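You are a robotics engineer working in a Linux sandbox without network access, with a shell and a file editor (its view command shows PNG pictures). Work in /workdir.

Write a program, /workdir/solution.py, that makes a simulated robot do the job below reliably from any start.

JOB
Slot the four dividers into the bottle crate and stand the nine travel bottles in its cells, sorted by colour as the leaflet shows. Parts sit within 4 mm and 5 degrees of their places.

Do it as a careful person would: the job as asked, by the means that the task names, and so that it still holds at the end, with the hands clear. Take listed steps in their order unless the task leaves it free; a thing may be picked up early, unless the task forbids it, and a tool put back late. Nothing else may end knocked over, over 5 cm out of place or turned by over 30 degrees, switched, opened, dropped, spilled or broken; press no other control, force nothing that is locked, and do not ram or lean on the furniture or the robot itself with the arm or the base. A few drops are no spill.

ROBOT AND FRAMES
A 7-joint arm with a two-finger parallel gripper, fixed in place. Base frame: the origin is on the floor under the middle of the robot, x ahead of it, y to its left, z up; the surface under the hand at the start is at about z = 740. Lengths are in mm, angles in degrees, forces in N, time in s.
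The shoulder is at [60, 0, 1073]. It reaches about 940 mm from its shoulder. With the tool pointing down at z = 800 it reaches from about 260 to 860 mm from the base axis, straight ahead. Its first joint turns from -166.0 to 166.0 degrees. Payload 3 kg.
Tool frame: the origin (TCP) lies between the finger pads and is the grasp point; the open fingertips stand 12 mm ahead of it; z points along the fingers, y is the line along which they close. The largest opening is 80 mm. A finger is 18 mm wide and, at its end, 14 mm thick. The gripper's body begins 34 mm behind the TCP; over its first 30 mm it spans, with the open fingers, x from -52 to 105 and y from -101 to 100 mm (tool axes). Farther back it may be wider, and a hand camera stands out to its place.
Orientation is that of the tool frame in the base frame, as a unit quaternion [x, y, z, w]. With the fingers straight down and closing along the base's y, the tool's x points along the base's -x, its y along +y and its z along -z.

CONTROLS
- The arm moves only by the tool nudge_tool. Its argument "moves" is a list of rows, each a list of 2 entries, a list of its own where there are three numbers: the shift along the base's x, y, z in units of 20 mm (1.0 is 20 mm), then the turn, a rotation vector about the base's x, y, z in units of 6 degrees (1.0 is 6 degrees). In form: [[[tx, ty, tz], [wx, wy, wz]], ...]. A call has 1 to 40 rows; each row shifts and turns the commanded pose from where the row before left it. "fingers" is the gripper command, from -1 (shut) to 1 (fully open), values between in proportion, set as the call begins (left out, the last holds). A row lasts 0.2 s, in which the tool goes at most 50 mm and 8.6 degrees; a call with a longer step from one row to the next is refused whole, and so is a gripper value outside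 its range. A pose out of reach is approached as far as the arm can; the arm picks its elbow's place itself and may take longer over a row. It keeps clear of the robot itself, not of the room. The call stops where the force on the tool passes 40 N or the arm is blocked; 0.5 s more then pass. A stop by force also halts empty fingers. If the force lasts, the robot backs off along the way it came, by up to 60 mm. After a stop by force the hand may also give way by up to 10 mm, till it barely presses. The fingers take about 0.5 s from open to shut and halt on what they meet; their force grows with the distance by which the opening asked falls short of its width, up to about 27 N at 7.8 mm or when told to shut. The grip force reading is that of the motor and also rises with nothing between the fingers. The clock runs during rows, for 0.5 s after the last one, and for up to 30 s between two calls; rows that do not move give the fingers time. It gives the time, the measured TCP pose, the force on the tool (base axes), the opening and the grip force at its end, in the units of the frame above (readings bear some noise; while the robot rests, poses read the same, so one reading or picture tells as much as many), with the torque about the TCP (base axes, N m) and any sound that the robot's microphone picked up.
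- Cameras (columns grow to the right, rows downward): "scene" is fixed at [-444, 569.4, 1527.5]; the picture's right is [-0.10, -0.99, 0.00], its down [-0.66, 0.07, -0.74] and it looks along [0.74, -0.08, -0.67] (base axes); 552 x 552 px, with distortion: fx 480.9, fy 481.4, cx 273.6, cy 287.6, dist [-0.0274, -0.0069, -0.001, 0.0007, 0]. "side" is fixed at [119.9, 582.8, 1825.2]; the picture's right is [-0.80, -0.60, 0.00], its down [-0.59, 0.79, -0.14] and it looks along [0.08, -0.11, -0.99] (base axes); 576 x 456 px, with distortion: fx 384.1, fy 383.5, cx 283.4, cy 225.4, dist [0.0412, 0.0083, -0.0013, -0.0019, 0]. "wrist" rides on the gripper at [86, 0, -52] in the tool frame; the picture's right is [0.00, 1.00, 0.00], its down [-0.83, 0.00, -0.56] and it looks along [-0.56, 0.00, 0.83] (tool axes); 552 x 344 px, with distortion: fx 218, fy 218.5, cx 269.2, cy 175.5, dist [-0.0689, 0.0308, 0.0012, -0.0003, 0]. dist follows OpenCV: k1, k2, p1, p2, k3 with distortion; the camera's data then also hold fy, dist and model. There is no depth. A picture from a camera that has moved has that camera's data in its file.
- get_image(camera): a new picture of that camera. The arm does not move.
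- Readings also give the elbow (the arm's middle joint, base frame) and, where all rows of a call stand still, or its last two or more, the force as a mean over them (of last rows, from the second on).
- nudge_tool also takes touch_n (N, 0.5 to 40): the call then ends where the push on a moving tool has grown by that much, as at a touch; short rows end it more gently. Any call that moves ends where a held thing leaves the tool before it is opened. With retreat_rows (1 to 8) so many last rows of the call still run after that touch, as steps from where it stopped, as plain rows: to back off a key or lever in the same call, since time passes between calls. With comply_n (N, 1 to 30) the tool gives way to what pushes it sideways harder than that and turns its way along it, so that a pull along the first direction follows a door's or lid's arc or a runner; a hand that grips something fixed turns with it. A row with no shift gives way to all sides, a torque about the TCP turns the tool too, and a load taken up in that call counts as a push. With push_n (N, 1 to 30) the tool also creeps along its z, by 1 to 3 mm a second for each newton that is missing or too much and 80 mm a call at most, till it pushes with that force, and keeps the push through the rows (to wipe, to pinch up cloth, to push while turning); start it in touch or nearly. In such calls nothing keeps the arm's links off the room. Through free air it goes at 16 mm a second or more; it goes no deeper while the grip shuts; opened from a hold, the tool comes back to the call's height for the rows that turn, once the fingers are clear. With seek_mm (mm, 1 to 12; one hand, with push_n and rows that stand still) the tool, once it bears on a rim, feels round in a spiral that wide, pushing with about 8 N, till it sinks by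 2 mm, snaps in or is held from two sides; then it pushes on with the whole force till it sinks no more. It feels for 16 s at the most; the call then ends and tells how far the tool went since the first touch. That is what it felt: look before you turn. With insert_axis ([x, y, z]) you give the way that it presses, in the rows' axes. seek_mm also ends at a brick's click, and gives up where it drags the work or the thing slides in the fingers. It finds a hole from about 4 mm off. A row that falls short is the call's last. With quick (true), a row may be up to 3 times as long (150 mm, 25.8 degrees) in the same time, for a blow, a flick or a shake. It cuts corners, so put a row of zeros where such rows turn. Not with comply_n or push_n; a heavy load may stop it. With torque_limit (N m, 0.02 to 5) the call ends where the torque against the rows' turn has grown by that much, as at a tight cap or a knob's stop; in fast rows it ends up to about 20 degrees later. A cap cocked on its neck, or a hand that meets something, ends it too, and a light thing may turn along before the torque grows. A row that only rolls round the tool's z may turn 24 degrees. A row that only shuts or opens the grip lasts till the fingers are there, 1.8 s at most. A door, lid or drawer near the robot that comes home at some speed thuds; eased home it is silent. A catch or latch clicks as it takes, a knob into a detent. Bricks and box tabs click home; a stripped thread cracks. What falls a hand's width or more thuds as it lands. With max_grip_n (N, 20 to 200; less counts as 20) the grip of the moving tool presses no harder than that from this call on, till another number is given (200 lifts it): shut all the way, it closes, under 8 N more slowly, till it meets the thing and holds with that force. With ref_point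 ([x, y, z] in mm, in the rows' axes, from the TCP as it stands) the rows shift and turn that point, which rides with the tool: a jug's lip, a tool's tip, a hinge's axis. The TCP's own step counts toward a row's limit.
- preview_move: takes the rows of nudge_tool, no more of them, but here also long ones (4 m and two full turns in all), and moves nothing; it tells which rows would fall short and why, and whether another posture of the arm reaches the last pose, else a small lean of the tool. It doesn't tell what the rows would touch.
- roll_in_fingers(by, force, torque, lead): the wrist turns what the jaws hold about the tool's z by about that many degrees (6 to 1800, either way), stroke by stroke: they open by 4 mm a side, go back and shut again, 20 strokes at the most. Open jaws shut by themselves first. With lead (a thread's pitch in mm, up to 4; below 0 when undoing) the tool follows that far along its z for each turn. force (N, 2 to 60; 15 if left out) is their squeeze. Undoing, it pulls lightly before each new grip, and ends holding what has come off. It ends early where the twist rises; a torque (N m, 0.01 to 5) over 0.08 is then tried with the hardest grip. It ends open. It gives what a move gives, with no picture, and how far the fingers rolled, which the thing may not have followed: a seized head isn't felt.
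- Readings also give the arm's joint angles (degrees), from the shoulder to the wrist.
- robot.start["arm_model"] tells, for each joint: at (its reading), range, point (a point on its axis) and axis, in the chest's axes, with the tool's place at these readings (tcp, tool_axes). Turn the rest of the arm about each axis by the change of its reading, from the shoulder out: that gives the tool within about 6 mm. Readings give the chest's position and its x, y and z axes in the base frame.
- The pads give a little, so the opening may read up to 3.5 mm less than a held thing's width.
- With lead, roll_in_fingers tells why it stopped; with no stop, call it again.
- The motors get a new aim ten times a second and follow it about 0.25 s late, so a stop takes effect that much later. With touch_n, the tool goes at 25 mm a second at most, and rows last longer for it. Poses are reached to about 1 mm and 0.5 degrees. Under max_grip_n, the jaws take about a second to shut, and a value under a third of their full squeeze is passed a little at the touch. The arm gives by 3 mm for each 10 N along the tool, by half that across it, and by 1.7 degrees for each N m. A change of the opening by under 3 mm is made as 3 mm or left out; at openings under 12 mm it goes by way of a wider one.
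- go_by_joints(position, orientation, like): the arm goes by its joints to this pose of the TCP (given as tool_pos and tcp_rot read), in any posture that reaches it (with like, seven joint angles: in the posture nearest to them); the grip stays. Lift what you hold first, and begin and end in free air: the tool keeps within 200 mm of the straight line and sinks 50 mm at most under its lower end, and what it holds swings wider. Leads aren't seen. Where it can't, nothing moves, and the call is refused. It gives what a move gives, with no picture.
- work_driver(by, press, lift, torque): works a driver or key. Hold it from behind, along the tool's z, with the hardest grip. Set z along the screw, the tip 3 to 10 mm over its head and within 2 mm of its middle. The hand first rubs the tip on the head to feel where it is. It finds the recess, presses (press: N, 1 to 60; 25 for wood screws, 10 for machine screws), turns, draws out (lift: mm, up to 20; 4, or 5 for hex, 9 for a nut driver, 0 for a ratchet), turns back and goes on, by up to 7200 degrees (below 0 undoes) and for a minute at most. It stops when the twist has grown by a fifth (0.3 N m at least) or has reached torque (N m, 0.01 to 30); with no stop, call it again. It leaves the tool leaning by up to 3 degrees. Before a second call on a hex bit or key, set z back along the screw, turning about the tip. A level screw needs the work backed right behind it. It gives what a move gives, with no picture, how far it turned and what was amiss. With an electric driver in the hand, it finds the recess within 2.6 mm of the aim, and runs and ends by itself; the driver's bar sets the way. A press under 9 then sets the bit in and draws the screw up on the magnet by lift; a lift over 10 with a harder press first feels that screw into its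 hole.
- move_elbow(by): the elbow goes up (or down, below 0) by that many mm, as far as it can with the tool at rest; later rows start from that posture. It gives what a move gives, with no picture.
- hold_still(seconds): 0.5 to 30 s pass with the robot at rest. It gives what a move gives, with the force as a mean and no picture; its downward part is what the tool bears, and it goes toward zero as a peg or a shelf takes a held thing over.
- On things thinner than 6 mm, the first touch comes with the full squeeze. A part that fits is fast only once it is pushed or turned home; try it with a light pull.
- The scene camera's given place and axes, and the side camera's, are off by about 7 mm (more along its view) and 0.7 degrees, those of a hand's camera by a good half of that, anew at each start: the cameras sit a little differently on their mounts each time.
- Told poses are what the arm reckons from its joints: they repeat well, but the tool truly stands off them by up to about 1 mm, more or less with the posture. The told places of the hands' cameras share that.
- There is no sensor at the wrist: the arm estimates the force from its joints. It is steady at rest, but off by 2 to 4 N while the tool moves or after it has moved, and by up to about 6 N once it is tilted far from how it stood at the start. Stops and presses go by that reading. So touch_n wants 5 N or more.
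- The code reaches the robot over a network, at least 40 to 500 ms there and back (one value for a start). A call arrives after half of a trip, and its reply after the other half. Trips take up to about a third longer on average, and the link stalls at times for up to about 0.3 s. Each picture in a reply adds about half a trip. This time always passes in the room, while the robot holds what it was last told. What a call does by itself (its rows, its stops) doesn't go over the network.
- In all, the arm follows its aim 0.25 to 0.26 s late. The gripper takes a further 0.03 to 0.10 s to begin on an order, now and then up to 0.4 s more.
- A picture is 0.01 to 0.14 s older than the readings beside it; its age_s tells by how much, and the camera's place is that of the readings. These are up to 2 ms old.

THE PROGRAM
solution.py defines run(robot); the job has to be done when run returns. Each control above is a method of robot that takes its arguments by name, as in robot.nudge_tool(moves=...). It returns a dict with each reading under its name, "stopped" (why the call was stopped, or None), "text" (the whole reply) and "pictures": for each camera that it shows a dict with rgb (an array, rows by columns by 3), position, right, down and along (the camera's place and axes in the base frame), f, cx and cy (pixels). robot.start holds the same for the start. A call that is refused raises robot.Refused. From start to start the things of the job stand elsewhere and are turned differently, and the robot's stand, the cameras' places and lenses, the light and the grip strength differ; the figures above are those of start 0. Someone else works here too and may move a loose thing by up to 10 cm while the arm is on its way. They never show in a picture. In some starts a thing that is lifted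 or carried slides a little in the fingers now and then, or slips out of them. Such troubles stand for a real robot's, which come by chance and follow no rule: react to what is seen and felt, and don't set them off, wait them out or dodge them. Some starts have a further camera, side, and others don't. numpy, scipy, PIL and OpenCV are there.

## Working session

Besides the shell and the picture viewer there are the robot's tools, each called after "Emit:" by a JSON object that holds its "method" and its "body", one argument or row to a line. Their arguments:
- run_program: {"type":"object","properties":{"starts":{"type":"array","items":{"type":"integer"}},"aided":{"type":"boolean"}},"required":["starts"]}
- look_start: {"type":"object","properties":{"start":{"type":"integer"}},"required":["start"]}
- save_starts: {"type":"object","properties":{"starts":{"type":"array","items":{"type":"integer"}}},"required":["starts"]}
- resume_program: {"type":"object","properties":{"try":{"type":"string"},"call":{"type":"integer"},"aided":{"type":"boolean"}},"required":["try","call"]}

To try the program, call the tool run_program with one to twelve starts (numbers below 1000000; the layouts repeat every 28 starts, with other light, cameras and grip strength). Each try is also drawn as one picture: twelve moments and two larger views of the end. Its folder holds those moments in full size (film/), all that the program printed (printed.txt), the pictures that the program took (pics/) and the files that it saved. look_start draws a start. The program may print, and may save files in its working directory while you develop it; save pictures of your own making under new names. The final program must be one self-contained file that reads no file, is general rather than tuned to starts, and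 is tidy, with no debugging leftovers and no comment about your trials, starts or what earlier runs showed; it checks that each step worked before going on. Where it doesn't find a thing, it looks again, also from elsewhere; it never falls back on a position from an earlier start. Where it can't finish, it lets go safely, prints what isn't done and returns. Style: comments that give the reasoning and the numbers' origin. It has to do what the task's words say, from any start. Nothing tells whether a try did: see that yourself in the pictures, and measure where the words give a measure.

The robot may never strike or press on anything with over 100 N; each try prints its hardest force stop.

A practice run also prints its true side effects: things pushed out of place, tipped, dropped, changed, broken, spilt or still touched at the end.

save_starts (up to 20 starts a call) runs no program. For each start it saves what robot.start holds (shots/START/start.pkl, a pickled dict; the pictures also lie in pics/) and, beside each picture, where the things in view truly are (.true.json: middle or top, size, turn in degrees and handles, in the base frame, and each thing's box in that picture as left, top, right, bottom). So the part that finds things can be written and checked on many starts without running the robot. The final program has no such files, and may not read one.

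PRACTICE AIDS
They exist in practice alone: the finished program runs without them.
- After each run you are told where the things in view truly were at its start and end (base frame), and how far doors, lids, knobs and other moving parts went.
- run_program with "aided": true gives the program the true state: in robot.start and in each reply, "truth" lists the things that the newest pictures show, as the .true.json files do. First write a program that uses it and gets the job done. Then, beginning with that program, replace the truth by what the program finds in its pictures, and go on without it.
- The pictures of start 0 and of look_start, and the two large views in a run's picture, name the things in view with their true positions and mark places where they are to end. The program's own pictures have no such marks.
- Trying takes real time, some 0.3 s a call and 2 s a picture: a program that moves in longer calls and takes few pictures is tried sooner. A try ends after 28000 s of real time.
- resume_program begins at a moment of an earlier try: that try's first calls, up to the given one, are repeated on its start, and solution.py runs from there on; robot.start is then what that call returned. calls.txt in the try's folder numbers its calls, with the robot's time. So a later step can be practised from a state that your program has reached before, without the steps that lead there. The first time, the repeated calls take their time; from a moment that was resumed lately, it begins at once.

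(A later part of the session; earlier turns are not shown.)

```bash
            outline = cv2.convexHull(skin[:, :2].astype(np.float32))
            extra = 20 * isinstance(thing, Board)    # a board is no hindrance to the hand
            gap = np.array([-cv2.pointPolygonTest(outline, tuple(spot), True) for spot in spots])
            room = np.minimum(room, np.where(gap > 35, gap + extra, gap))
        out = spots - self.model.shoulder[:2]
        costs = np.abs(np.linalg.norm(out, axis=1) - 540) / 120 + np.linalg.norm(spots - near[:2], axis=1) / 200
        costs = np.where(room > 45, costs - np.minimum(room, 120) / 30, np.inf)
        chosen = []
        while len(chosen) < count and np.isfinite(costs.min()):
            best = costs.argmin()
            chosen.append((costs[best], *spots[best], heading(out[best])))
            costs[np.linalg.norm(spots - spots[best], axis=1) < 55] = np.inf
        return chosen

    def standing_goals(self, spots):
        height = self.table.height + Bottle.HALF + 1.5
        return [Goal(cost, upright(x, y, height, azimuth + yaw), None)
                for cost, x, y, azimuth in spots for yaw in range(0, 360, 45)]

    def lying_goals(self, spots):
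        """Poses on a side or an edge, best with the cap toward the robot, where a leaning tool can take it."""
        goals = []
        for (cost, x, y, azimuth), yaw, roll in itertools.product(spots, range(-120, 121, 30), range(0, 360, 90)):
            height = self.table.height + (Bottle.THICKNESS if roll % 180 else Bottle.WIDTH) / 2 + 1.5
            frame = upright(x, y, height, azimuth + yaw) @ turn(Y, -90) @ turn(Z, roll)
            ends = apply(frame, lattice([0], [0], both(Bottle.HALF)))
            if self.table.inset(ends).min() > 25 and self.gaps(Bottle(frame, None))[:-1].min() > 6:
                goals.append(Goal(cost + abs(yaw) / 90, frame, None))
        return goals

    def opening_for(self, part, grip):
        """How wide the fingers can come down round the part, with what cost. Wide is better, and so is room beside them."""
        tool = part.frame @ grip.frame
        span = 2 * np.abs(apply(inverse(tool), part.skin)[:, 1]).max() if isinstance(part, Bottle) else grip.width
        for cost, (spare, extra) in enumerate(((18, 4.5), (9, 0))):
            if self.admits(part, tool, span + spare, extra):
                return cost, span + spare
        return np.inf, None

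    def plan(self, part, grips, goals, then=None, effort=3000):
        """The best move of the part to one of the goals; None if so many checks find none.

        `then`, if given, tells for a goal whether the job can go on from there.
        """
        grips = [grip for grip in grips if tool_lean(part.frame @ grip.frame) < STEEPEST]
        if not grips or not goals:
            return None
        first = np.array([tool_lean(part.frame @ grip.frame) for grip in grips])
        last = np.degrees(np.arccos(np.clip(-np.array([grip.held[:3, 2] for grip in grips])
                                            @ np.array([goal.frame[2, :3] for goal in goals]).T, -1, 1)))
        costs = np.add.outer([grip.cost for grip in grips] + (first / 40) ** 2, [goal.cost for goal in goals])
        costs = np.where(last < STEEPEST, costs + (last / 40) ** 2, np.inf)
        openings = {}
        while effort > 0 and np.isfinite(costs.min()):
            i, j = np.unravel_index(costs.argmin(), costs.shape)
            if i not in openings:
                extra, openings[i] = self.opening_for(part, grips[i])
                costs[i] += extra
            elif not self.can_leave(part, grips[i], goals[j]):
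                costs[i, j], effort = np.inf, effort - 1
            elif then and not then(goals[j]):
                costs[:, j], effort = np.inf, effort - 100
            else:
                return Move(costs[i, j], part, grips[i], openings[i], goals[j])
        return None


class Planner:
    """Chooses the next move."""

    def __init__(self, model, world):
        self.model, self.world = model, world
        self.failures = Counter()   # by part and grip, so that another grip is tried next
        self.parked = set()         # bottles that were stood on a free spot

    def room(self, *but, tight=False):
        return Room(self.model, self.world.table, self.world.things(*but), tight)

    def grips_on(self, part):
        return [grip._replace(cost=grip.cost + 4 * self.failures[part, grip.frame.tobytes()]) for grip in grips_for(part)]

    def place_goals(self, place):
        """A part may go in either way round.

        Where no finger fits between a bottle and its neighbours, it is let go with the fingertips over
        their caps. Its foot is then inside the cell, below the crate's rim.
        """
        drops = (0.5,) if place[0] in DIVIDERS else (1.5, 8, 14, 20, 24, 28, 32, 36, 39)
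        frame = self.world.crate.place(*place)
        return [Goal(drop / 15, shift(z=drop) @ frame @ turn(Z, yaw), place) for drop in drops for yaw in (0, 180)]

    def plan_aside(self, bottle, ignored=()):
        """Stand a bottle on a free spot or, if the tool cannot lean that far for it, lay it down better."""
        room, grips = self.room(bottle, *ignored), self.grips_on(bottle)
        spots = (self.room() if bottle.stands else self.room(bottle)).free_spots(bottle.position)
        standing = room.standing_goals(spots)
        return room.plan(bottle, grips, standing) or room.plan(
            bottle, grips, room.lying_goals(spots),
            then=lambda goal: room.plan(bottle.at(goal.frame), bottle_grips(), standing, effort=200))

    def plan_toward(self, part, place, ignored=()):
        """A move that takes the part to the place or, for a bottle, is a step on the way there."""
        move = None
        if place[0] == part.kind and part.stands:
            move = self.room(part, *ignored).plan(part, self.grips_on(part), self.place_goals(place))
        if not move and isinstance(part, Bottle) and part not in self.parked:
            move = self.plan_aside(part, ignored)
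            return move and move._replace(cost=move.cost + 100)
        return move

    def plan_past(self, part, place, movable):
        """A move that takes away one of the movable bottles that are in the part's way."""
        movable = [bottle for bottle in movable if bottle is not part]
        move = movable and self.plan_toward(part, place, movable)
        for bottle in movable if move else ():
            if not self.room(part, *(other for other in movable if other is not bottle)).allows(move):
                aside = self.plan_aside(bottle)
                if aside:
                    return aside
        return None

    def choose(self, place):
        """The next move toward filling the place; None if there is none."""
        world = self.world
        loose = [part for part in world.loose if isinstance(part, Bottle)]
        placed = [part for part in world.placed.values() if isinstance(part, Bottle)]
        # The housing reaches 101 mm to the sides: a fallen bottle nearer to the crate is best fetched before that fills.
        urgent = [bottle for bottle in loose if not bottle.stands and world.crate.distance(bottle.skin).min() < 110]
        wanted = [part for part in world.loose if part.kind == place[0]]
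        for parts in (urgent, [part for part in wanted if part.stands], [part for part in wanted if not part.stands]):
            moves = list(filter(None, (self.plan_toward(part, place) for part in parts)))
            if moves:
                return min(moves, key=lambda move: move.cost)
            for movable, part in itertools.product((loose, loose + placed), parts):
                move = self.plan_past(part, place, movable)
                if move:
                    return move
        return None

    def goal_for_held(self, place):
        """Where the held part can go, as it now lies in the fingers: the place, if any, or else a free spot."""
        part, room = self.world.held, self.room(tight=True)
        goals = self.place_goals(place) if place and place[0] == part.kind else []
        if isinstance(part, Bottle):
            spots = room.free_spots(part.position)
            goals += room.standing_goals(spots) + room.lying_goals(spots)
        return next((goal for goal in goals if room.can_leave(part, self.world.grip, goal)), None)


EOF
python3 - <<'EOF'
def sub(f,a,b,n=1):
    s=open(f).read(); assert s.count(a)>=1,(f,a); open(f,'w').write(s.replace(a,b) if n==0 else s.replace(a,b,n))
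S='/workdir/src/20_shapes.py'
sub(S,'''    @property
    def stands(self):
        return tilt_of(self.frame) < 8

''','')
sub(S,'''    @property
    def skin(self):''','''    @property
    def stands(self):
        return tilt_of(self.frame) < 8

    @property
    def skin(self):''')
EOF
cat > src/70_world.py <<'EOF'
# ---------------------------------------------------------------------------- keeping track of things

class World:
    """Where everything is, as last seen."""

    def __init__(self):
        self.lens = Lens()
        self.table = self.crate = self.leaflet = None
        self.boards = []
        self.loose = []                 # parts that are neither in their places nor in the hand
        self.placed = {}                # parts by their entries in PLACES
        self.held = self.grip = None    # the part in the hand, and the grip on it as last seen
        self.doubts = Counter()         # how often a glance did not find a thing where it should be

    def things(self, *but):
        everything = [self.crate, self.leaflet, *self.boards, *self.loose, *self.placed.values()]
        return [thing for thing in everything if thing and thing not in but]

    def screens(self, *but):
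        """The things that can hide others."""
        return [thing for thing in self.things(*but) if not isinstance(thing, Board)]

    def undone(self):
        return [place for place in PLACES if place not in self.placed]

    def missing(self):
        """How many parts of each kind are not accounted for."""
        counts = Counter(kind for kind, _ in PLACES)
        counts.subtract(part.kind for part in [*self.loose, *self.placed.values(), self.held] if part)
        return counts

    def remove(self, part):
        self.loose = [other for other in self.loose if other is not part]
        self.placed = {place: other for place, other in self.placed.items() if other is not part}

    def in_crate(self, part):
        x, y, _ = np.abs(apply(inverse(self.crate.frame), part.position))
        return x < Crate.HALF_X and y < Crate.HALF_Y

    def sits_in(self, part, place):
        """Whether a part is down in that place. Grooves and cells then hold it as nearly as the job asks."""
        off = inverse(self.crate.place(*place)) @ part.frame
        turned = abs(wrap(heading(off[:3, 0]), 180))
        return np.linalg.norm(off[:2, 3]) < 8 and abs(off[2, 3]) < 4 and tilt_of(off) < 7 and turned < 15

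    def settle(self, part):
        """Note a loose part that sits in a place of its kind, or set one that stands on what it stands on.

        Either is known better than a fit can tell.
        """
        for place in self.undone():
            if place[0] == part.kind and self.sits_in(part, place):
                self.remove(part)
                self.placed[place], part.frame = part, self.crate.place(*place)
                return
        on_board = any(board.distance(np.r_[part.position[:2], board.position[2] + 1]) < 0 for board in self.boards)
        floor = self.table.height + (Crate.FLOOR if self.in_crate(part) else Board.HEIGHT * on_board)
        height = floor + (Divider.HEIGHT if isinstance(part, Divider) else Bottle.HALF)
        if tilt_of(part.frame) < 5 and abs(part.position[2] - height) < 5:
            part.frame = upright(*part.position[:2], height, heading(part.frame[:3, 0]))

    def put_crate(self, frame):
        """What is in the crate goes with it."""
        self.crate.frame = frame
        for place, part in self.placed.items():
            part.frame = self.crate.place(*place)

    def follow_crate(self, views):
        """Refit the crate; tells whether it is seen about where it was."""
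        crate = self.crate.at(self.crate.frame)
        if fit(crate, views, self.screens(self.crate), (10, 10, 0.01, 0.001, 0.001, 5)) < 0.5:
            return False
        self.put_crate(crate.frame)
        return True

    def find_fixtures(self, views):
        """The table, the crate, the boards and the leaflet; tells whether the first two were found."""
        self.table = self.table or find_table(views)
        if not self.table:
            return False
        low, high, height = self.table.low - 40, self.table.high + 40, self.table.height
        if not (self.crate and self.follow_crate(views)):
            crate = find_crate(views, Plan(low, high, 4.0), height)
            if not crate or fit(crate, views, (), SLIDING if self.crate else (30, 30, 5, 0.001, 0.001, 20)) < 0.25:
                return False
            if self.crate:
                facing = crate.frame[:3, 0] @ self.crate.frame[:3, 0] > 0
                self.put_crate(crate.frame @ turn(Z, 0 if facing else 180))
                self.follow_crate(views)
            else:
                self.crate = crate
        self.boards = find_boards(views, Plan(low, high, 6.0), height) or self.boards
        self.leaflet = find_leaflet(views, Plan(low, high, 6.0), height) or self.leaflet
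        for thing in self.boards + [self.leaflet] * bool(self.leaflet):
            fit(thing, views, [self.crate], SLIDING)
        return True

    def confirm(self, part, views):
        """Refit a part in several views; tells whether it is there."""
        screens = self.screens(part)
        if part.stands and self.in_crate(part):     # little more than its top is seen
            share = fit(part, views, screens, IN_PLACE, (6, 4, 3, 2))
            return share > 0.35 and (isinstance(part, Divider) or bottle_evidence(part, views, screens)["cap"] > 0.3)
        if isinstance(part, Divider):
            return fit(part, views, screens, IN_RACK, (6, 4, 3, 2)) * divider_quality(part, views, screens) > 0.12
        share = fit(part, views, screens, UPRIGHT if tilt_of(part.frame) < 3 else NEARBY, (6, 4, 3, 2))
        return bottle_quality(part, share, views, screens) > 0.35

    def review(self, views):
        """Strike off the placed parts that are not seen in their places. Bottles hide the dividers, but also prove them."""
        bottles = {place: part for place, part in self.placed.items() if isinstance(part, Bottle)}
        for place, part in list((bottles or self.placed).items()):
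            if not (self.confirm(part, views) and self.sits_in(part, place)):
                self.remove(part)
            part.frame = self.crate.place(*place)

    def search_cells(self, views):
        """A bottle that has got into a cell shows little more than its cap; what is missing helps to tell its colour."""
        for place in self.undone():
            colours = [colour for colour in COLOURS if self.missing()[colour]]
            bottle = place[0] in COLOURS and colours and Bottle(self.crate.place(*place), None)
            if bottle and all(part.distance(bottle.position) > 0 for part in self.loose):
                seen = bottle_evidence(bottle, views, self.screens())
                bottle = Bottle(bottle.frame, max(colours, key=seen.get))
                if seen["cap"] > 0.5 and self.confirm(bottle, views) and self.sits_in(bottle, place):
                    self.loose.append(bottle)

    def find_parts(self, views):
        """Drop the parts that are no longer where they were, and search for all that are missing."""
        for view in views:
            view.set_apart(self.crate)
        self.review(views)
        self.loose = [part for part in self.loose if self.confirm(part, views)]
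        if any(self.missing()[kind] for kind in COLOURS):
            self.loose += find_standing_bottles(views, self.table, self.missing(), self.screens())
        if any(self.missing()[kind] for kind in DIVIDERS):
            plan = Plan(self.table.low - 40, self.table.high + 40, 3.0)
            self.loose += find_dividers(views, plan, self.table.height, self.missing(), self.screens())
        for colour in COLOURS:
            if self.missing()[colour]:
                self.loose += find_fallen_bottles(views, self.table, colour, self.missing()[colour], self.screens())
        if self.placed:
            self.search_cells(views)
        for part in self.loose:
            self.settle(part)

    def doubt(self, thing, name):
        """A doubt that surveys have twice found groundless is not raised again."""
        self.doubts[thing] += 1
        if self.doubts[thing] <= 2:
            raise Trouble(f"{name} is no longer where it was")

    def watch(self, view):
        """Raise Trouble if the picture shows bare ground where a bottle or the crate should be."""
        view.set_apart(self.crate)
        for bottle in self.loose:
            if isinstance(bottle, Bottle):
                seen = bottle_evidence(bottle, [view], self.screens())
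                if seen["cap"] < -0.1 and seen[bottle.colour] < 0.05 or seen[bottle.colour] < -0.3:
                    self.doubt(bottle, f"a {bottle.name}")
        rim = along_line(lattice(both(Crate.HALF_X - 5), both(Crate.HALF_Y - 5), [Crate.HEIGHT])[[0, 1, 3, 2, 0]], 10)[0]
        shares = poll([view], apply(self.crate.frame, rim), ["table", "wood"], self.screens(self.crate))
        if shares["table"].sum() > max(4, 0.4 * shares["wood"].sum()):
            self.doubt(self.crate, "the crate")


EOF
cat > src/75_scout.py <<'EOF'
# ---------------------------------------------------------------------------- getting about and looking

class Scout:
    """Takes the hand about at carrying height, and takes the pictures."""

    RINGS = ((350, 15), (520, 22), (680, 15))    # for a survey: the TCP's distance from the shoulder, and its lean
    SWEEP, WIDEST = 22.0, 100.0                  # degrees between its pictures, and from straight ahead at most

    def __init__(self, arm, world, planner):
        self.arm, self.world, self.planner = arm, world, planner
        self.way_out = []           # poses through which the hand gets back to carrying height
        self.azimuths = None
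        self.calibrated = self.oriented = False

    def free_radius(self):
        """How far out the hand can swing round. Only the leaflet is high enough to be in a held part's way."""
        if not (self.world.held and self.world.leaflet):
            return FAR
        skin = self.world.leaflet.skin
        high = skin[skin[:, 2] > self.world.table.height + CARRY - 2 * Bottle.HALF - 30]
        return np.clip(np.linalg.norm(high[:, :2] - self.arm.model.shoulder[:2], axis=1).min() - 110, 350, FAR)

    def rise(self):
        """Get back to carrying height the way the hand came."""
        way, self.way_out = self.way_out, []
        height = (self.world.table.height if self.world.table else NOMINAL_TABLE) + CARRY
        last = way[-1] if way else self.arm.aim
        way.append(self.arm.model.drawn_in(last, max(height, last[2, 3]), self.free_radius()))
        if max(gap_between(self.arm.aim, way[-1])) > 2:
            self.arm.move(*way)

    def go_over(self, frame):
        """Go to a pose at carrying height."""
        self.rise()
        gate = self.arm.model.drawn_in(frame, frame[2, 3], self.free_radius())
        self.arm.travel(gate)
        if gap_between(gate, frame)[0] > 1:
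            self.arm.move(frame)

    def look(self, masked=True):
        """A picture; unless `masked`, the held part is not hidden from the fits."""
        picture, held = self.arm.robot.get_image(camera="wrist")["pictures"]["wrist"], self.world.held
        riders = [Hand(self.arm.tool, self.arm.opening, whole=False)]
        if held:
            held.frame = self.arm.tool @ inverse(self.world.grip.held)
            riders += [held.at(held.frame)] * masked
        return View(picture, self.world.lens, riders)

    def look_at_held(self):
        """Measure how the part lies in the fingers. It may have slid or swung too far for one fit, so several are tried."""
        view, part, tool = self.look(masked=False), self.world.held, self.arm.tool
        slips = lattice((0, 8, -8, 16, -16), [0], (0, 8, 16, 24, -8), [0], (0, 8, -8), [0])
        best, best_score = part, 0.0
        for slip in sorted(slips, key=np.linalg.norm):
            if best_score > 0.85 - 0.006 * np.linalg.norm(slip):
                break
            guess = part.at(tool @ step_pose(slip) @ inverse(tool) @ part.frame)
            share = fit(guess, [view], (), IN_PADS[type(part)], (12, 8, 5, 3, 2), about=tool)
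            score = share - 0.006 * sum(gap_between(part.frame, guess.frame))
            if score > best_score:
                best, best_score = guess, score
        if best_score < 0.3:
            raise Trouble(f"the {part.name} lies strangely in the fingers")
        part.frame = best.frame
        self.world.grip = self.world.grip._replace(held=inverse(part.frame) @ tool)
        view.riders.append(best)
        return view

    def ring_point(self, azimuth, radius, height):
        out = radius * np.array([np.cos(np.radians(azimuth)), np.sin(np.radians(azimuth))])
        return np.r_[self.arm.model.shoulder[:2] + out, height]

    def look_from(self, azimuth, radius, lean, yaw=0.0):
        self.go_over(pointing_down(self.ring_point(azimuth, radius, NOMINAL_TABLE + CARRY + 10), azimuth + yaw, lean))
        return self.look()

    def sweep(self):
        """Pictures along the first ring, to either side for as long as the table goes on."""
        start = heading(self.arm.tool[:3, 3] - self.arm.model.shoulder)
        views = {start: self.look_from(start, *self.RINGS[0])}
        for step in (-self.SWEEP, self.SWEEP):
            azimuth = start
            while abs(azimuth + step) < self.WIDEST:
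                beyond = np.array([self.ring_point(azimuth + 1.2 * step, r, NOMINAL_TABLE) for r in range(300, 900, 20)])
                if poll([views[azimuth]], beyond, ["table"])["table"].sum() < 2:
                    break
                azimuth += step
                views[azimuth] = self.look_from(azimuth, *self.RINGS[0])
        self.azimuths = sorted(views)
        return list(views.values())

    def look_round(self, yaw):
        """Pictures of the whole table from rings round the robot; with a yaw, from between the usual places."""
        views = [] if self.azimuths else self.sweep()
        for radius, lean in self.RINGS[bool(views):]:
            radius = min(radius, self.free_radius())
            here = heading(self.arm.tool[:3, 3] - self.arm.model.shoulder)
            backward = abs(self.azimuths[0] - here) > abs(self.azimuths[-1] - here)
            for azimuth in self.azimuths[::-1 if backward else 1]:
                views.append(self.look_from(azimuth + yaw / 5, radius, lean, yaw))
        return views

    def look_at(self, point, yaw, lean, height):
        """A picture with the point a little above its middle, clear of the fingers; None if the hand cannot get there."""
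        frame = pointing_down((0, 0, height), yaw, lean)
        eye, ray = apply(frame, (86, 0, -52)), frame[:3, :3] @ (-0.42, 0, 0.91)
        frame = shift(*(point - eye - ray * (point[2] - eye[2]) / ray[2])) @ frame
        room = self.planner.room()
        way = [frame, room.over(frame)]
        if not (room.reaches(way) and room.clears(Hand(frame, 80), way, 15)):
            return None
        self.go_over(way[-1])
        self.way_out = way[1:]
        self.arm.move(frame)
        return self.look()

    def look_at_crate(self, angles, height):
        """Pictures of the crate, for pairs of the tool's yaw from the crate's side and its lean."""
        crate = self.world.crate
        outward = heading(crate.position - self.arm.model.shoulder)
        front = outward + wrap(heading(crate.frame[:3, 1]) - outward, 180)
        top = apply(crate.frame, (0, 0, Crate.HEIGHT))
        views = [self.look_at(top, front + yaw, lean, crate.position[2] + height) for yaw, lean in angles]
        return [view for view in views if view]

    def survey(self):
        """Find everything anew; what is not found is looked for from other places as well."""
        world, views = self.world, []
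        if not world.held:
            self.rise()
            self.arm.set_fingers(80)
        for yaw in (0, -45, 45):
            views += self.look_round(yaw)
            if not world.find_fixtures(views):
                continue
            if not self.calibrated:
                close = self.look_at_crate(((-60, 0), (0, 25), (90, 0), (90, 25), (0, 0)), 210)
                self.calibrated = len(close) > 2 and calibrate(world.lens, world.crate, close, ()) > 0.6
                world.table.height = world.crate.position[2]
                views += close
                world.find_fixtures(views)
            world.find_parts(views)
            self.oriented = self.oriented or face_label(world.crate, views, world.screens(world.crate))
            if self.calibrated and self.oriented and not +world.missing():
                return
        if not (world.crate and self.calibrated and self.oriented):
            raise Trouble("the crate or its label was not found")


EOF
cat > src/80_job.py <<'EOF'
# ---------------------------------------------------------------------------- the job

# For lowering a part: how far over its seat it first meets something, by how much its foot may
# then be off along and across it, and where to try next (x, y, yaw) if it lands on a rim.
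Entry = namedtuple("Entry", "height play search")
GROOVE_SEARCH = ((0, 0, 0), (0, 0.8, 0), (0, -0.8, 0), (1.2, 0, 0), (-1.2, 0, 0), (0, 0, 0.5), (0, 0, -0.5),
                 (0, 1.6, 0), (0, -1.6, 0))
CELL_SEARCH = ((0, 0, 0), (0, 0, 0), (3, 0, 0), (-3, 0, 0), (0, 2.5, 0), (0, -2.5, 0))
ENTRIES = {"long": Entry(Crate.HEIGHT - Crate.FLOOR, (0.5, 0.4), GROOVE_SEARCH),    # grooves leave 0.7 mm a side
           "short": Entry(Divider.HEIGHT, (0.5, 0.4), GROOVE_SEARCH),
           **dict.fromkeys(COLOURS, Entry(Divider.HEIGHT, (2, 2), CELL_SEARCH)),    # cells leave 3 mm a side
           "aside": Entry(20, (5, 5), CELL_SEARCH[:1])}


class Job:
    """Looks, plans one move, makes it and checks it, till all places are filled."""

    STEPS = 60      # the job takes 13 moves, and up to 3 more for each fallen bottle

    def __init__(self, robot):
        self.arm, self.world = Arm(robot), World()
        self.planner = Planner(self.arm.model, self.world)
        self.scout = Scout(self.arm, self.world, self.planner)

    def refit(self, part, views):
        """Follow a resting part over the table. Views from one direction do not tell its height and tilt well."""
        screens, reaches = self.world.screens(part), (12, 8, 5, 3, 2)
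        if isinstance(part, Divider):
            share = fit(part, views, screens, IN_RACK, reaches)
        else:
            share = fit(part, views, screens, RESTING, reaches, about=pose(part.position))
        if share < 0.3:
            raise Trouble(f"the {part.name} is no longer where it was")
        if part in self.world.loose:
            self.world.settle(part)

    def pick(self, move):
        """Look, come nearer, look again, grip and lift. Tells whether the plan still held on those looks."""
        world, arm, scout, part, grip = self.world, self.arm, self.scout, move.part, move.grip
        room, views = self.planner.room(part, tight=True), []
        scout.go_over(room.empty_way(part.frame @ grip.frame)[-1])
        arm.set_fingers(move.opening)
        for stage in (1, 0):
            views.append(scout.look())
            world.watch(views[-1])
            self.refit(part, views)
            way = room.empty_way(part.frame @ grip.frame)
            if not room.admits(part, way[0], move.opening):
                return False
            scout.way_out = way[stage + 1:]
            # A fingertip may find the ground, or a rack's rail, a little early.
            if not arm.feel(way[stage + 1], way[stage]) and gap_between(arm.tool, way[0])[0] > 6:
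                raise Trouble(f"the hand met something on its way to the {part.name}")
        arm.grip()
        if not (arm.holding and grip.width - 7 < arm.opening < grip.width + 4):
            arm.set_fingers(move.opening)
            raise Trouble(f"the fingers missed the {part.name}")
        world.remove(part)
        world.held, world.grip = part, grip
        self.planner.parked.discard(part)
        scout.way_out = room.laden_way(arm.aim)[1:]
        arm.move(shift(z=25) @ arm.aim, pace=0.1)
        return True

    def aim_held(self, frame):
        """The pose to command so that the held part comes to a frame, allowing for the arm's present error."""
        return frame @ self.world.grip.held @ inverse(self.arm.tool) @ self.arm.aim

    def carry(self, goal):
        """Bring the held part over its goal; gives the goal, revised for how the part then lies in the fingers."""
        world, arm, scout, part = self.world, self.arm, self.scout, self.world.held
        room = self.planner.room(tight=True)
        low = scout.way_out and not goal.place
        shortcut = low and room.shortcut(part, world.grip, shift(z=-25) @ arm.aim, goal.frame @ world.grip.held)
        if shortcut:
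            scout.way_out = []
            arm.move(*shortcut, pace=0.6)
        else:
            scout.go_over(room.over(goal.frame @ world.grip.held))
        view = scout.look_at_held()
        world.watch(view)
        if goal.place and not world.follow_crate([view]):
            world.doubt(world.crate, "the crate")
        room = self.planner.room(tight=True)
        goals = self.planner.place_goals(goal.place) if goal.place else [goal]
        goals = [other for other in goals if gap_between(other.frame, goal.frame)[1] < 90]
        for margins in (self.planner.room(), room):
            for other in goals:
                if margins.can_leave(part, world.grip, other):
                    scout.way_out = room.laden_way(other.frame @ world.grip.held)[1:]
                    if not shortcut:
                        arm.move(scout.way_out[-1])
                    return other
        raise Trouble(f"the {part.name} has shifted in the fingers")

    def lower(self, goal):
        """Bring the held part down onto its goal, steering by pictures that show both it and the crate.

        The camera's errors then cancel. Where the part lands on a rim, it is lifted and tried a little to the side.
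        """
        world, arm, scout, part = self.world, self.arm, self.scout, self.world.held
        entry = ENTRIES[part.kind if goal.place else "aside"]
        hover = entry.height + 6 - (goal.frame - world.crate.place(*goal.place) if goal.place else np.zeros((4, 4)))[2, 3]
        in_crate = inverse(world.crate.frame) @ goal.frame

        def target(height, offset=(0, 0, 0)):
            seat = world.crate.frame @ in_crate if goal.place else goal.frame
            return shift(z=height) @ seat @ upright(*offset[:2], 0, offset[2])

        def look():
            view = scout.look_at_held()
            if goal.place:
                world.follow_crate([view])      # bottles may hide the crate from here; it then stays as it was seen

        way = [frame @ world.grip.held for frame in (target(90), target(hover + 12))]
        if not arm.feel(*way[bool(arm.tool[2, 3] < way[0][2, 3] + 5):]):
            raise Trouble(f"the {part.name} met something on its way down")
        for offset in entry.search:
            for _ in range(4):
                arm.settle(self.aim_held(target(hover, offset)))
                look()
                off = apply(inverse(target(hover, offset)) @ part.frame, part.foot) - part.foot
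                if np.all(np.abs(off[:, :2]) < entry.play):
                    break
            if arm.feel(self.aim_held(target(0, offset))):
                return
            look()
            if part.position[2] < target(3)[2, 3]:
                return
            arm.move(shift(z=target(hover + 4)[2, 3] - part.position[2]) @ arm.aim, pace=0.3)
        raise Trouble(f"the {part.name} did not go down into its place")

    def release(self):
        world, arm, part = self.world, self.arm, self.world.held
        arm.set_fingers(world.grip.width + RELEASE)
        world.held = None
        world.loose.append(part)
        self.scout.way_out = self.planner.room().empty_way(arm.aim)[1:]
        arm.move(self.scout.way_out.pop(0), pace=0.3)

    def check(self, part, goal):
        """See from near, and from higher up and aside, that a part has stayed where it was let go."""
        world, arm, scout = self.world, self.arm, self.scout
        part.frame = goal.frame
        if goal.place:
            part.frame = shift(z=world.crate.place(*goal.place)[2, 3] - part.position[2]) @ part.frame
        arm.set_fingers(60)
        views, room = [scout.look()], self.planner.room(tight=True)
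        beside = [room.over(scout.way_out[-1] @ shift(y=side)) for side in both(80)]
        scout.way_out += [frame for frame in beside if room.reaches([frame])][:1]
        scout.rise()
        views.append(scout.look())
        if fit(part, views, world.screens(part), IN_PLACE, (10, 6, 4, 3, 2)) < 0.3:
            raise Trouble(f"the {part.name} has not stayed where it was put")
        world.settle(part)
        if goal.place and goal.place not in world.placed:
            raise Trouble(f"the {part.name} does not sit in its place")
        if not goal.place and part.stands:
            self.planner.parked.add(part)

    def put(self, goal):
        part, goal = self.world.held, self.carry(goal)
        self.lower(goal)
        self.release()
        self.check(part, goal)

    def make(self, move):
        attempt = move.part, move.grip.frame.tobytes()
        self.planner.failures[attempt] += 1
        if self.pick(move):
            self.put(move.goal)
            self.planner.failures[attempt] -= 1

    def let_go(self):
        """Set the held part down by feel on a free spot, however it lies in the fingers."""
        _, x, y, azimuth = self.planner.room().free_spots(self.arm.tool[:3, 3])[0]
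        over = pointing_down((x, y, self.world.table.height + CARRY), azimuth)
        self.scout.go_over(over)
        self.arm.feel(shift(z=20 - CARRY) @ over)
        self.world.held.frame = self.arm.tool @ inverse(self.world.grip.held)
        self.release()

    def go_on_with_held(self, place, setbacks):
        """After a setback, try the place again. Then a bottle is put aside, to be gripped anew."""
        hopeful = setbacks <= (2 if isinstance(self.world.held, Bottle) else 4)
        goal = setbacks <= 4 and self.planner.goal_for_held(place if hopeful else None)
        if goal:
            self.put(goal)
        else:
            self.let_go()
            raise Trouble("a part had to be set down")

    def inspect(self):
        """A last look at the filled crate."""
        views = self.scout.look_at_crate(((0, 25), (-60, 0), (60, 15)), CARRY - 40)
        self.world.follow_crate(views)
        self.world.review(views)
        if self.world.undone():
            raise Trouble("a bottle is not seen in its place")

    def work(self):
        world, sure, setbacks = self.world, False, 0
        fruitless = Counter()       # by kind: how often no move was found
        for _ in range(self.STEPS):
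            try:
                if not sure:
                    self.scout.survey()
                    sure = True
                if not world.undone():
                    return self.inspect()
                # A bottle that cannot be had may come to light once the others are out of the way.
                place = min(world.undone(), key=lambda place: place[0] in COLOURS and fruitless[place[0]] // 2)
                if fruitless[place[0]] >= 4:
                    return None
                if world.held:
                    self.go_on_with_held(place, setbacks)
                    continue
                move, setbacks = self.planner.choose(place), 0
                if not move:
                    fruitless[place[0]] += 1
                    raise Trouble(f"no way was found to fetch a {place[0]} part")
                self.make(move)
            except (Trouble, self.arm.robot.Refused) as trouble:
                print(f"Looking again: {trouble}.")
                sure, setbacks = False, setbacks + 1
                if not self.arm.holding:
                    world.held = None
                if setbacks > 8:
                    return None

    def finish(self):
        """Leave the hand empty and clear of everything."""
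        try:
            if self.world.held:
                self.let_go()
            self.scout.rise()
        except (Trouble, self.arm.robot.Refused) as trouble:
            print(f"The hand could not be cleared: {trouble}.")


def run(robot):
    job = Job(robot)
    job.work()
    job.finish()
    if job.world.undone():
        print("Not in place:", ", ".join(kind + (" divider" if kind in DIVIDERS else " bottle") for kind, _ in job.world.undone()))
EOF
python3 - <<'EOF'
def sub(f,a,b,n=1):
    s=open(f).read(); assert s.count(a)>=1,(f,a); open(f,'w').write(s.replace(a,b) if n==0 else s.replace(a,b,n))
H='/workdir/tmp/harness.py'
sub(H,"Job,Arm,World=G['Job'],G['Arm'],G['World']","Job,Arm,World,Scout,Planner=G['Job'],G['Arm'],G['World'],G['Scout'],G['Planner']")
sub(H,"wrapm(Job,'look',","wrapm(Scout,'look',")
sub(H,"wrapm(Job,'survey',","wrapm(Scout,'survey',")
sub(H,"wrapm(Job,'choose',","wrapm(Planner,'choose',")
sub(H,"    def pm(j,m,place):\n","    def pm(j,m,place):\n        if not m: return log('NOMOVE',place)\n")
sub(H,"'open',m.opening,","'open %d'%m.opening,")
sub(H,"if len(views)<=3 and hasattr(views[-1],'n'):","if 0<len(views)<=3 and hasattr(views[-1],'n') and not S.get('quiet'):")
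sub(H,"    wrapm(Arm,'grip',","""    def lb(j): S['quiet']=True; S['h0']=j.world.grip.held
    def la(j,r):
        S['quiet']=False; d=j.world.grip.held; d=G['inverse'](d)@S['h0']
        log('   held v%d'%r.n,'%.2f/%d'%(max(S['shares']),len(S['shares'])),'d',np.r_[d[:3,3],G['rotation_vector'](d)].round(1),err(j.world.held)); S['shares']=[]
    wrapm(Scout,'look_at_held',lb,la); S['shares']=[]
    wrapm(G['Room'],'shortcut',after=lambda s,r,*a:log('   shortcut',r and len(r)))
    wrapm(Arm,'grip',""")
sub(H,"        b=th.frame; r=f0(th,views,*a,**k)\n","        b=th.frame; r=f0(th,views,*a,**k)\n        if S.get('quiet'): S['shares'].append(r)\n")
sub(H,"def myprint(*a): log('PRINT',*a); pr(*a)","def myprint(*a): S['quiet']=False; S['shares']=[]; log('PRINT',*a)")
sub(H,"x.get('stopped'),[","(x.get('stopped') or '').replace('the force on the tool changed by as much as was asked','TOUCH').split(';')[0],[")
sub('/workdir/tmp/ins.py',"'force on the tool changed' in l","'TOUCH' in l")
EOF
python3 build.py dev && cd tmp && cat > psim.py <<'EOF'
"""offline planning from a run's surveyed world"""
from rw import *
def sim(run,verbose=True):
    tr=open('/workdir/runs/%s/trace.txt'%run).read(); n=int(tr.split('surveyed to v')[1].split()[0])
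    w,d=world_of(R(run,n)); st=pickle.load(open('/workdir/shots/%d/start.pkl'%(int(run.split('start')[1])%28),'rb'))
    K=Kinematics(st); P=Planner(K,w); out=[]
    for k in range(30):
        if not w.undone(): break
        t=time.time(); pl=w.undone()[0]; m=P.choose(pl)
        if not m: out.append('NONE %s %.0fs'%(pl,time.time()-t)); break
        a=m.part.frame@m.grip.frame; b=m.goal.frame@m.grip.held
        sc='' if m.goal.place else ' sc' if P.room(m.part,tight=True).shortcut(m.part,m.grip,a,b) else ' high'
        drop=m.goal.place and m.goal.frame[2,3]-w.crate.place(*m.goal.place)[2,3]
        out.append('%s%s[c%.1f w%d/%d z%d l%d/%d%s%s%s]'%(m.part.kind[0],m.goal.place[1] if m.goal.place else '*' if tilt_of(m.goal.frame)<8 else '_',m.cost%100 if m.cost<50 else m.cost-100,m.grip.width,m.opening,m.grip.frame[2,3],tool_lean(a),tool_lean(b),' d%d'%drop if drop and drop>2 else '',sc,' %.0fs'%(time.time()-t) if time.time()-t>3 else ''))
        w.remove(m.part); P.parked.discard(m.part); m.part.frame=m.goal.frame if not m.goal.place else w.crate.place(*m.goal.place); w.loose.append(m.part); w.settle(m.part)
        if not m.goal.place and m.part.stands: P.parked.add(m.part)
    print(run,' '.join(out))
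if __name__=='__main__':
    for r in sys.argv[1:]: sim(r)
EOF
python3 psim.py 010_start12 010_start0 & python3 /workdir/tmp/psim.py 010_start1 010_start2; wait
```

```text
1973 lines
010_start12 NONE ('long', 1) 68s
010_start0 NONE ('long', 1) 64s
010_start1 NONE ('long', 1) 85s
010_start2 t_[c-0.9 w30/39 z0 l1/0 sc] t*[c1.7 w30/39 z48 l44/45 high] NONE ('long', 1) 89s
```

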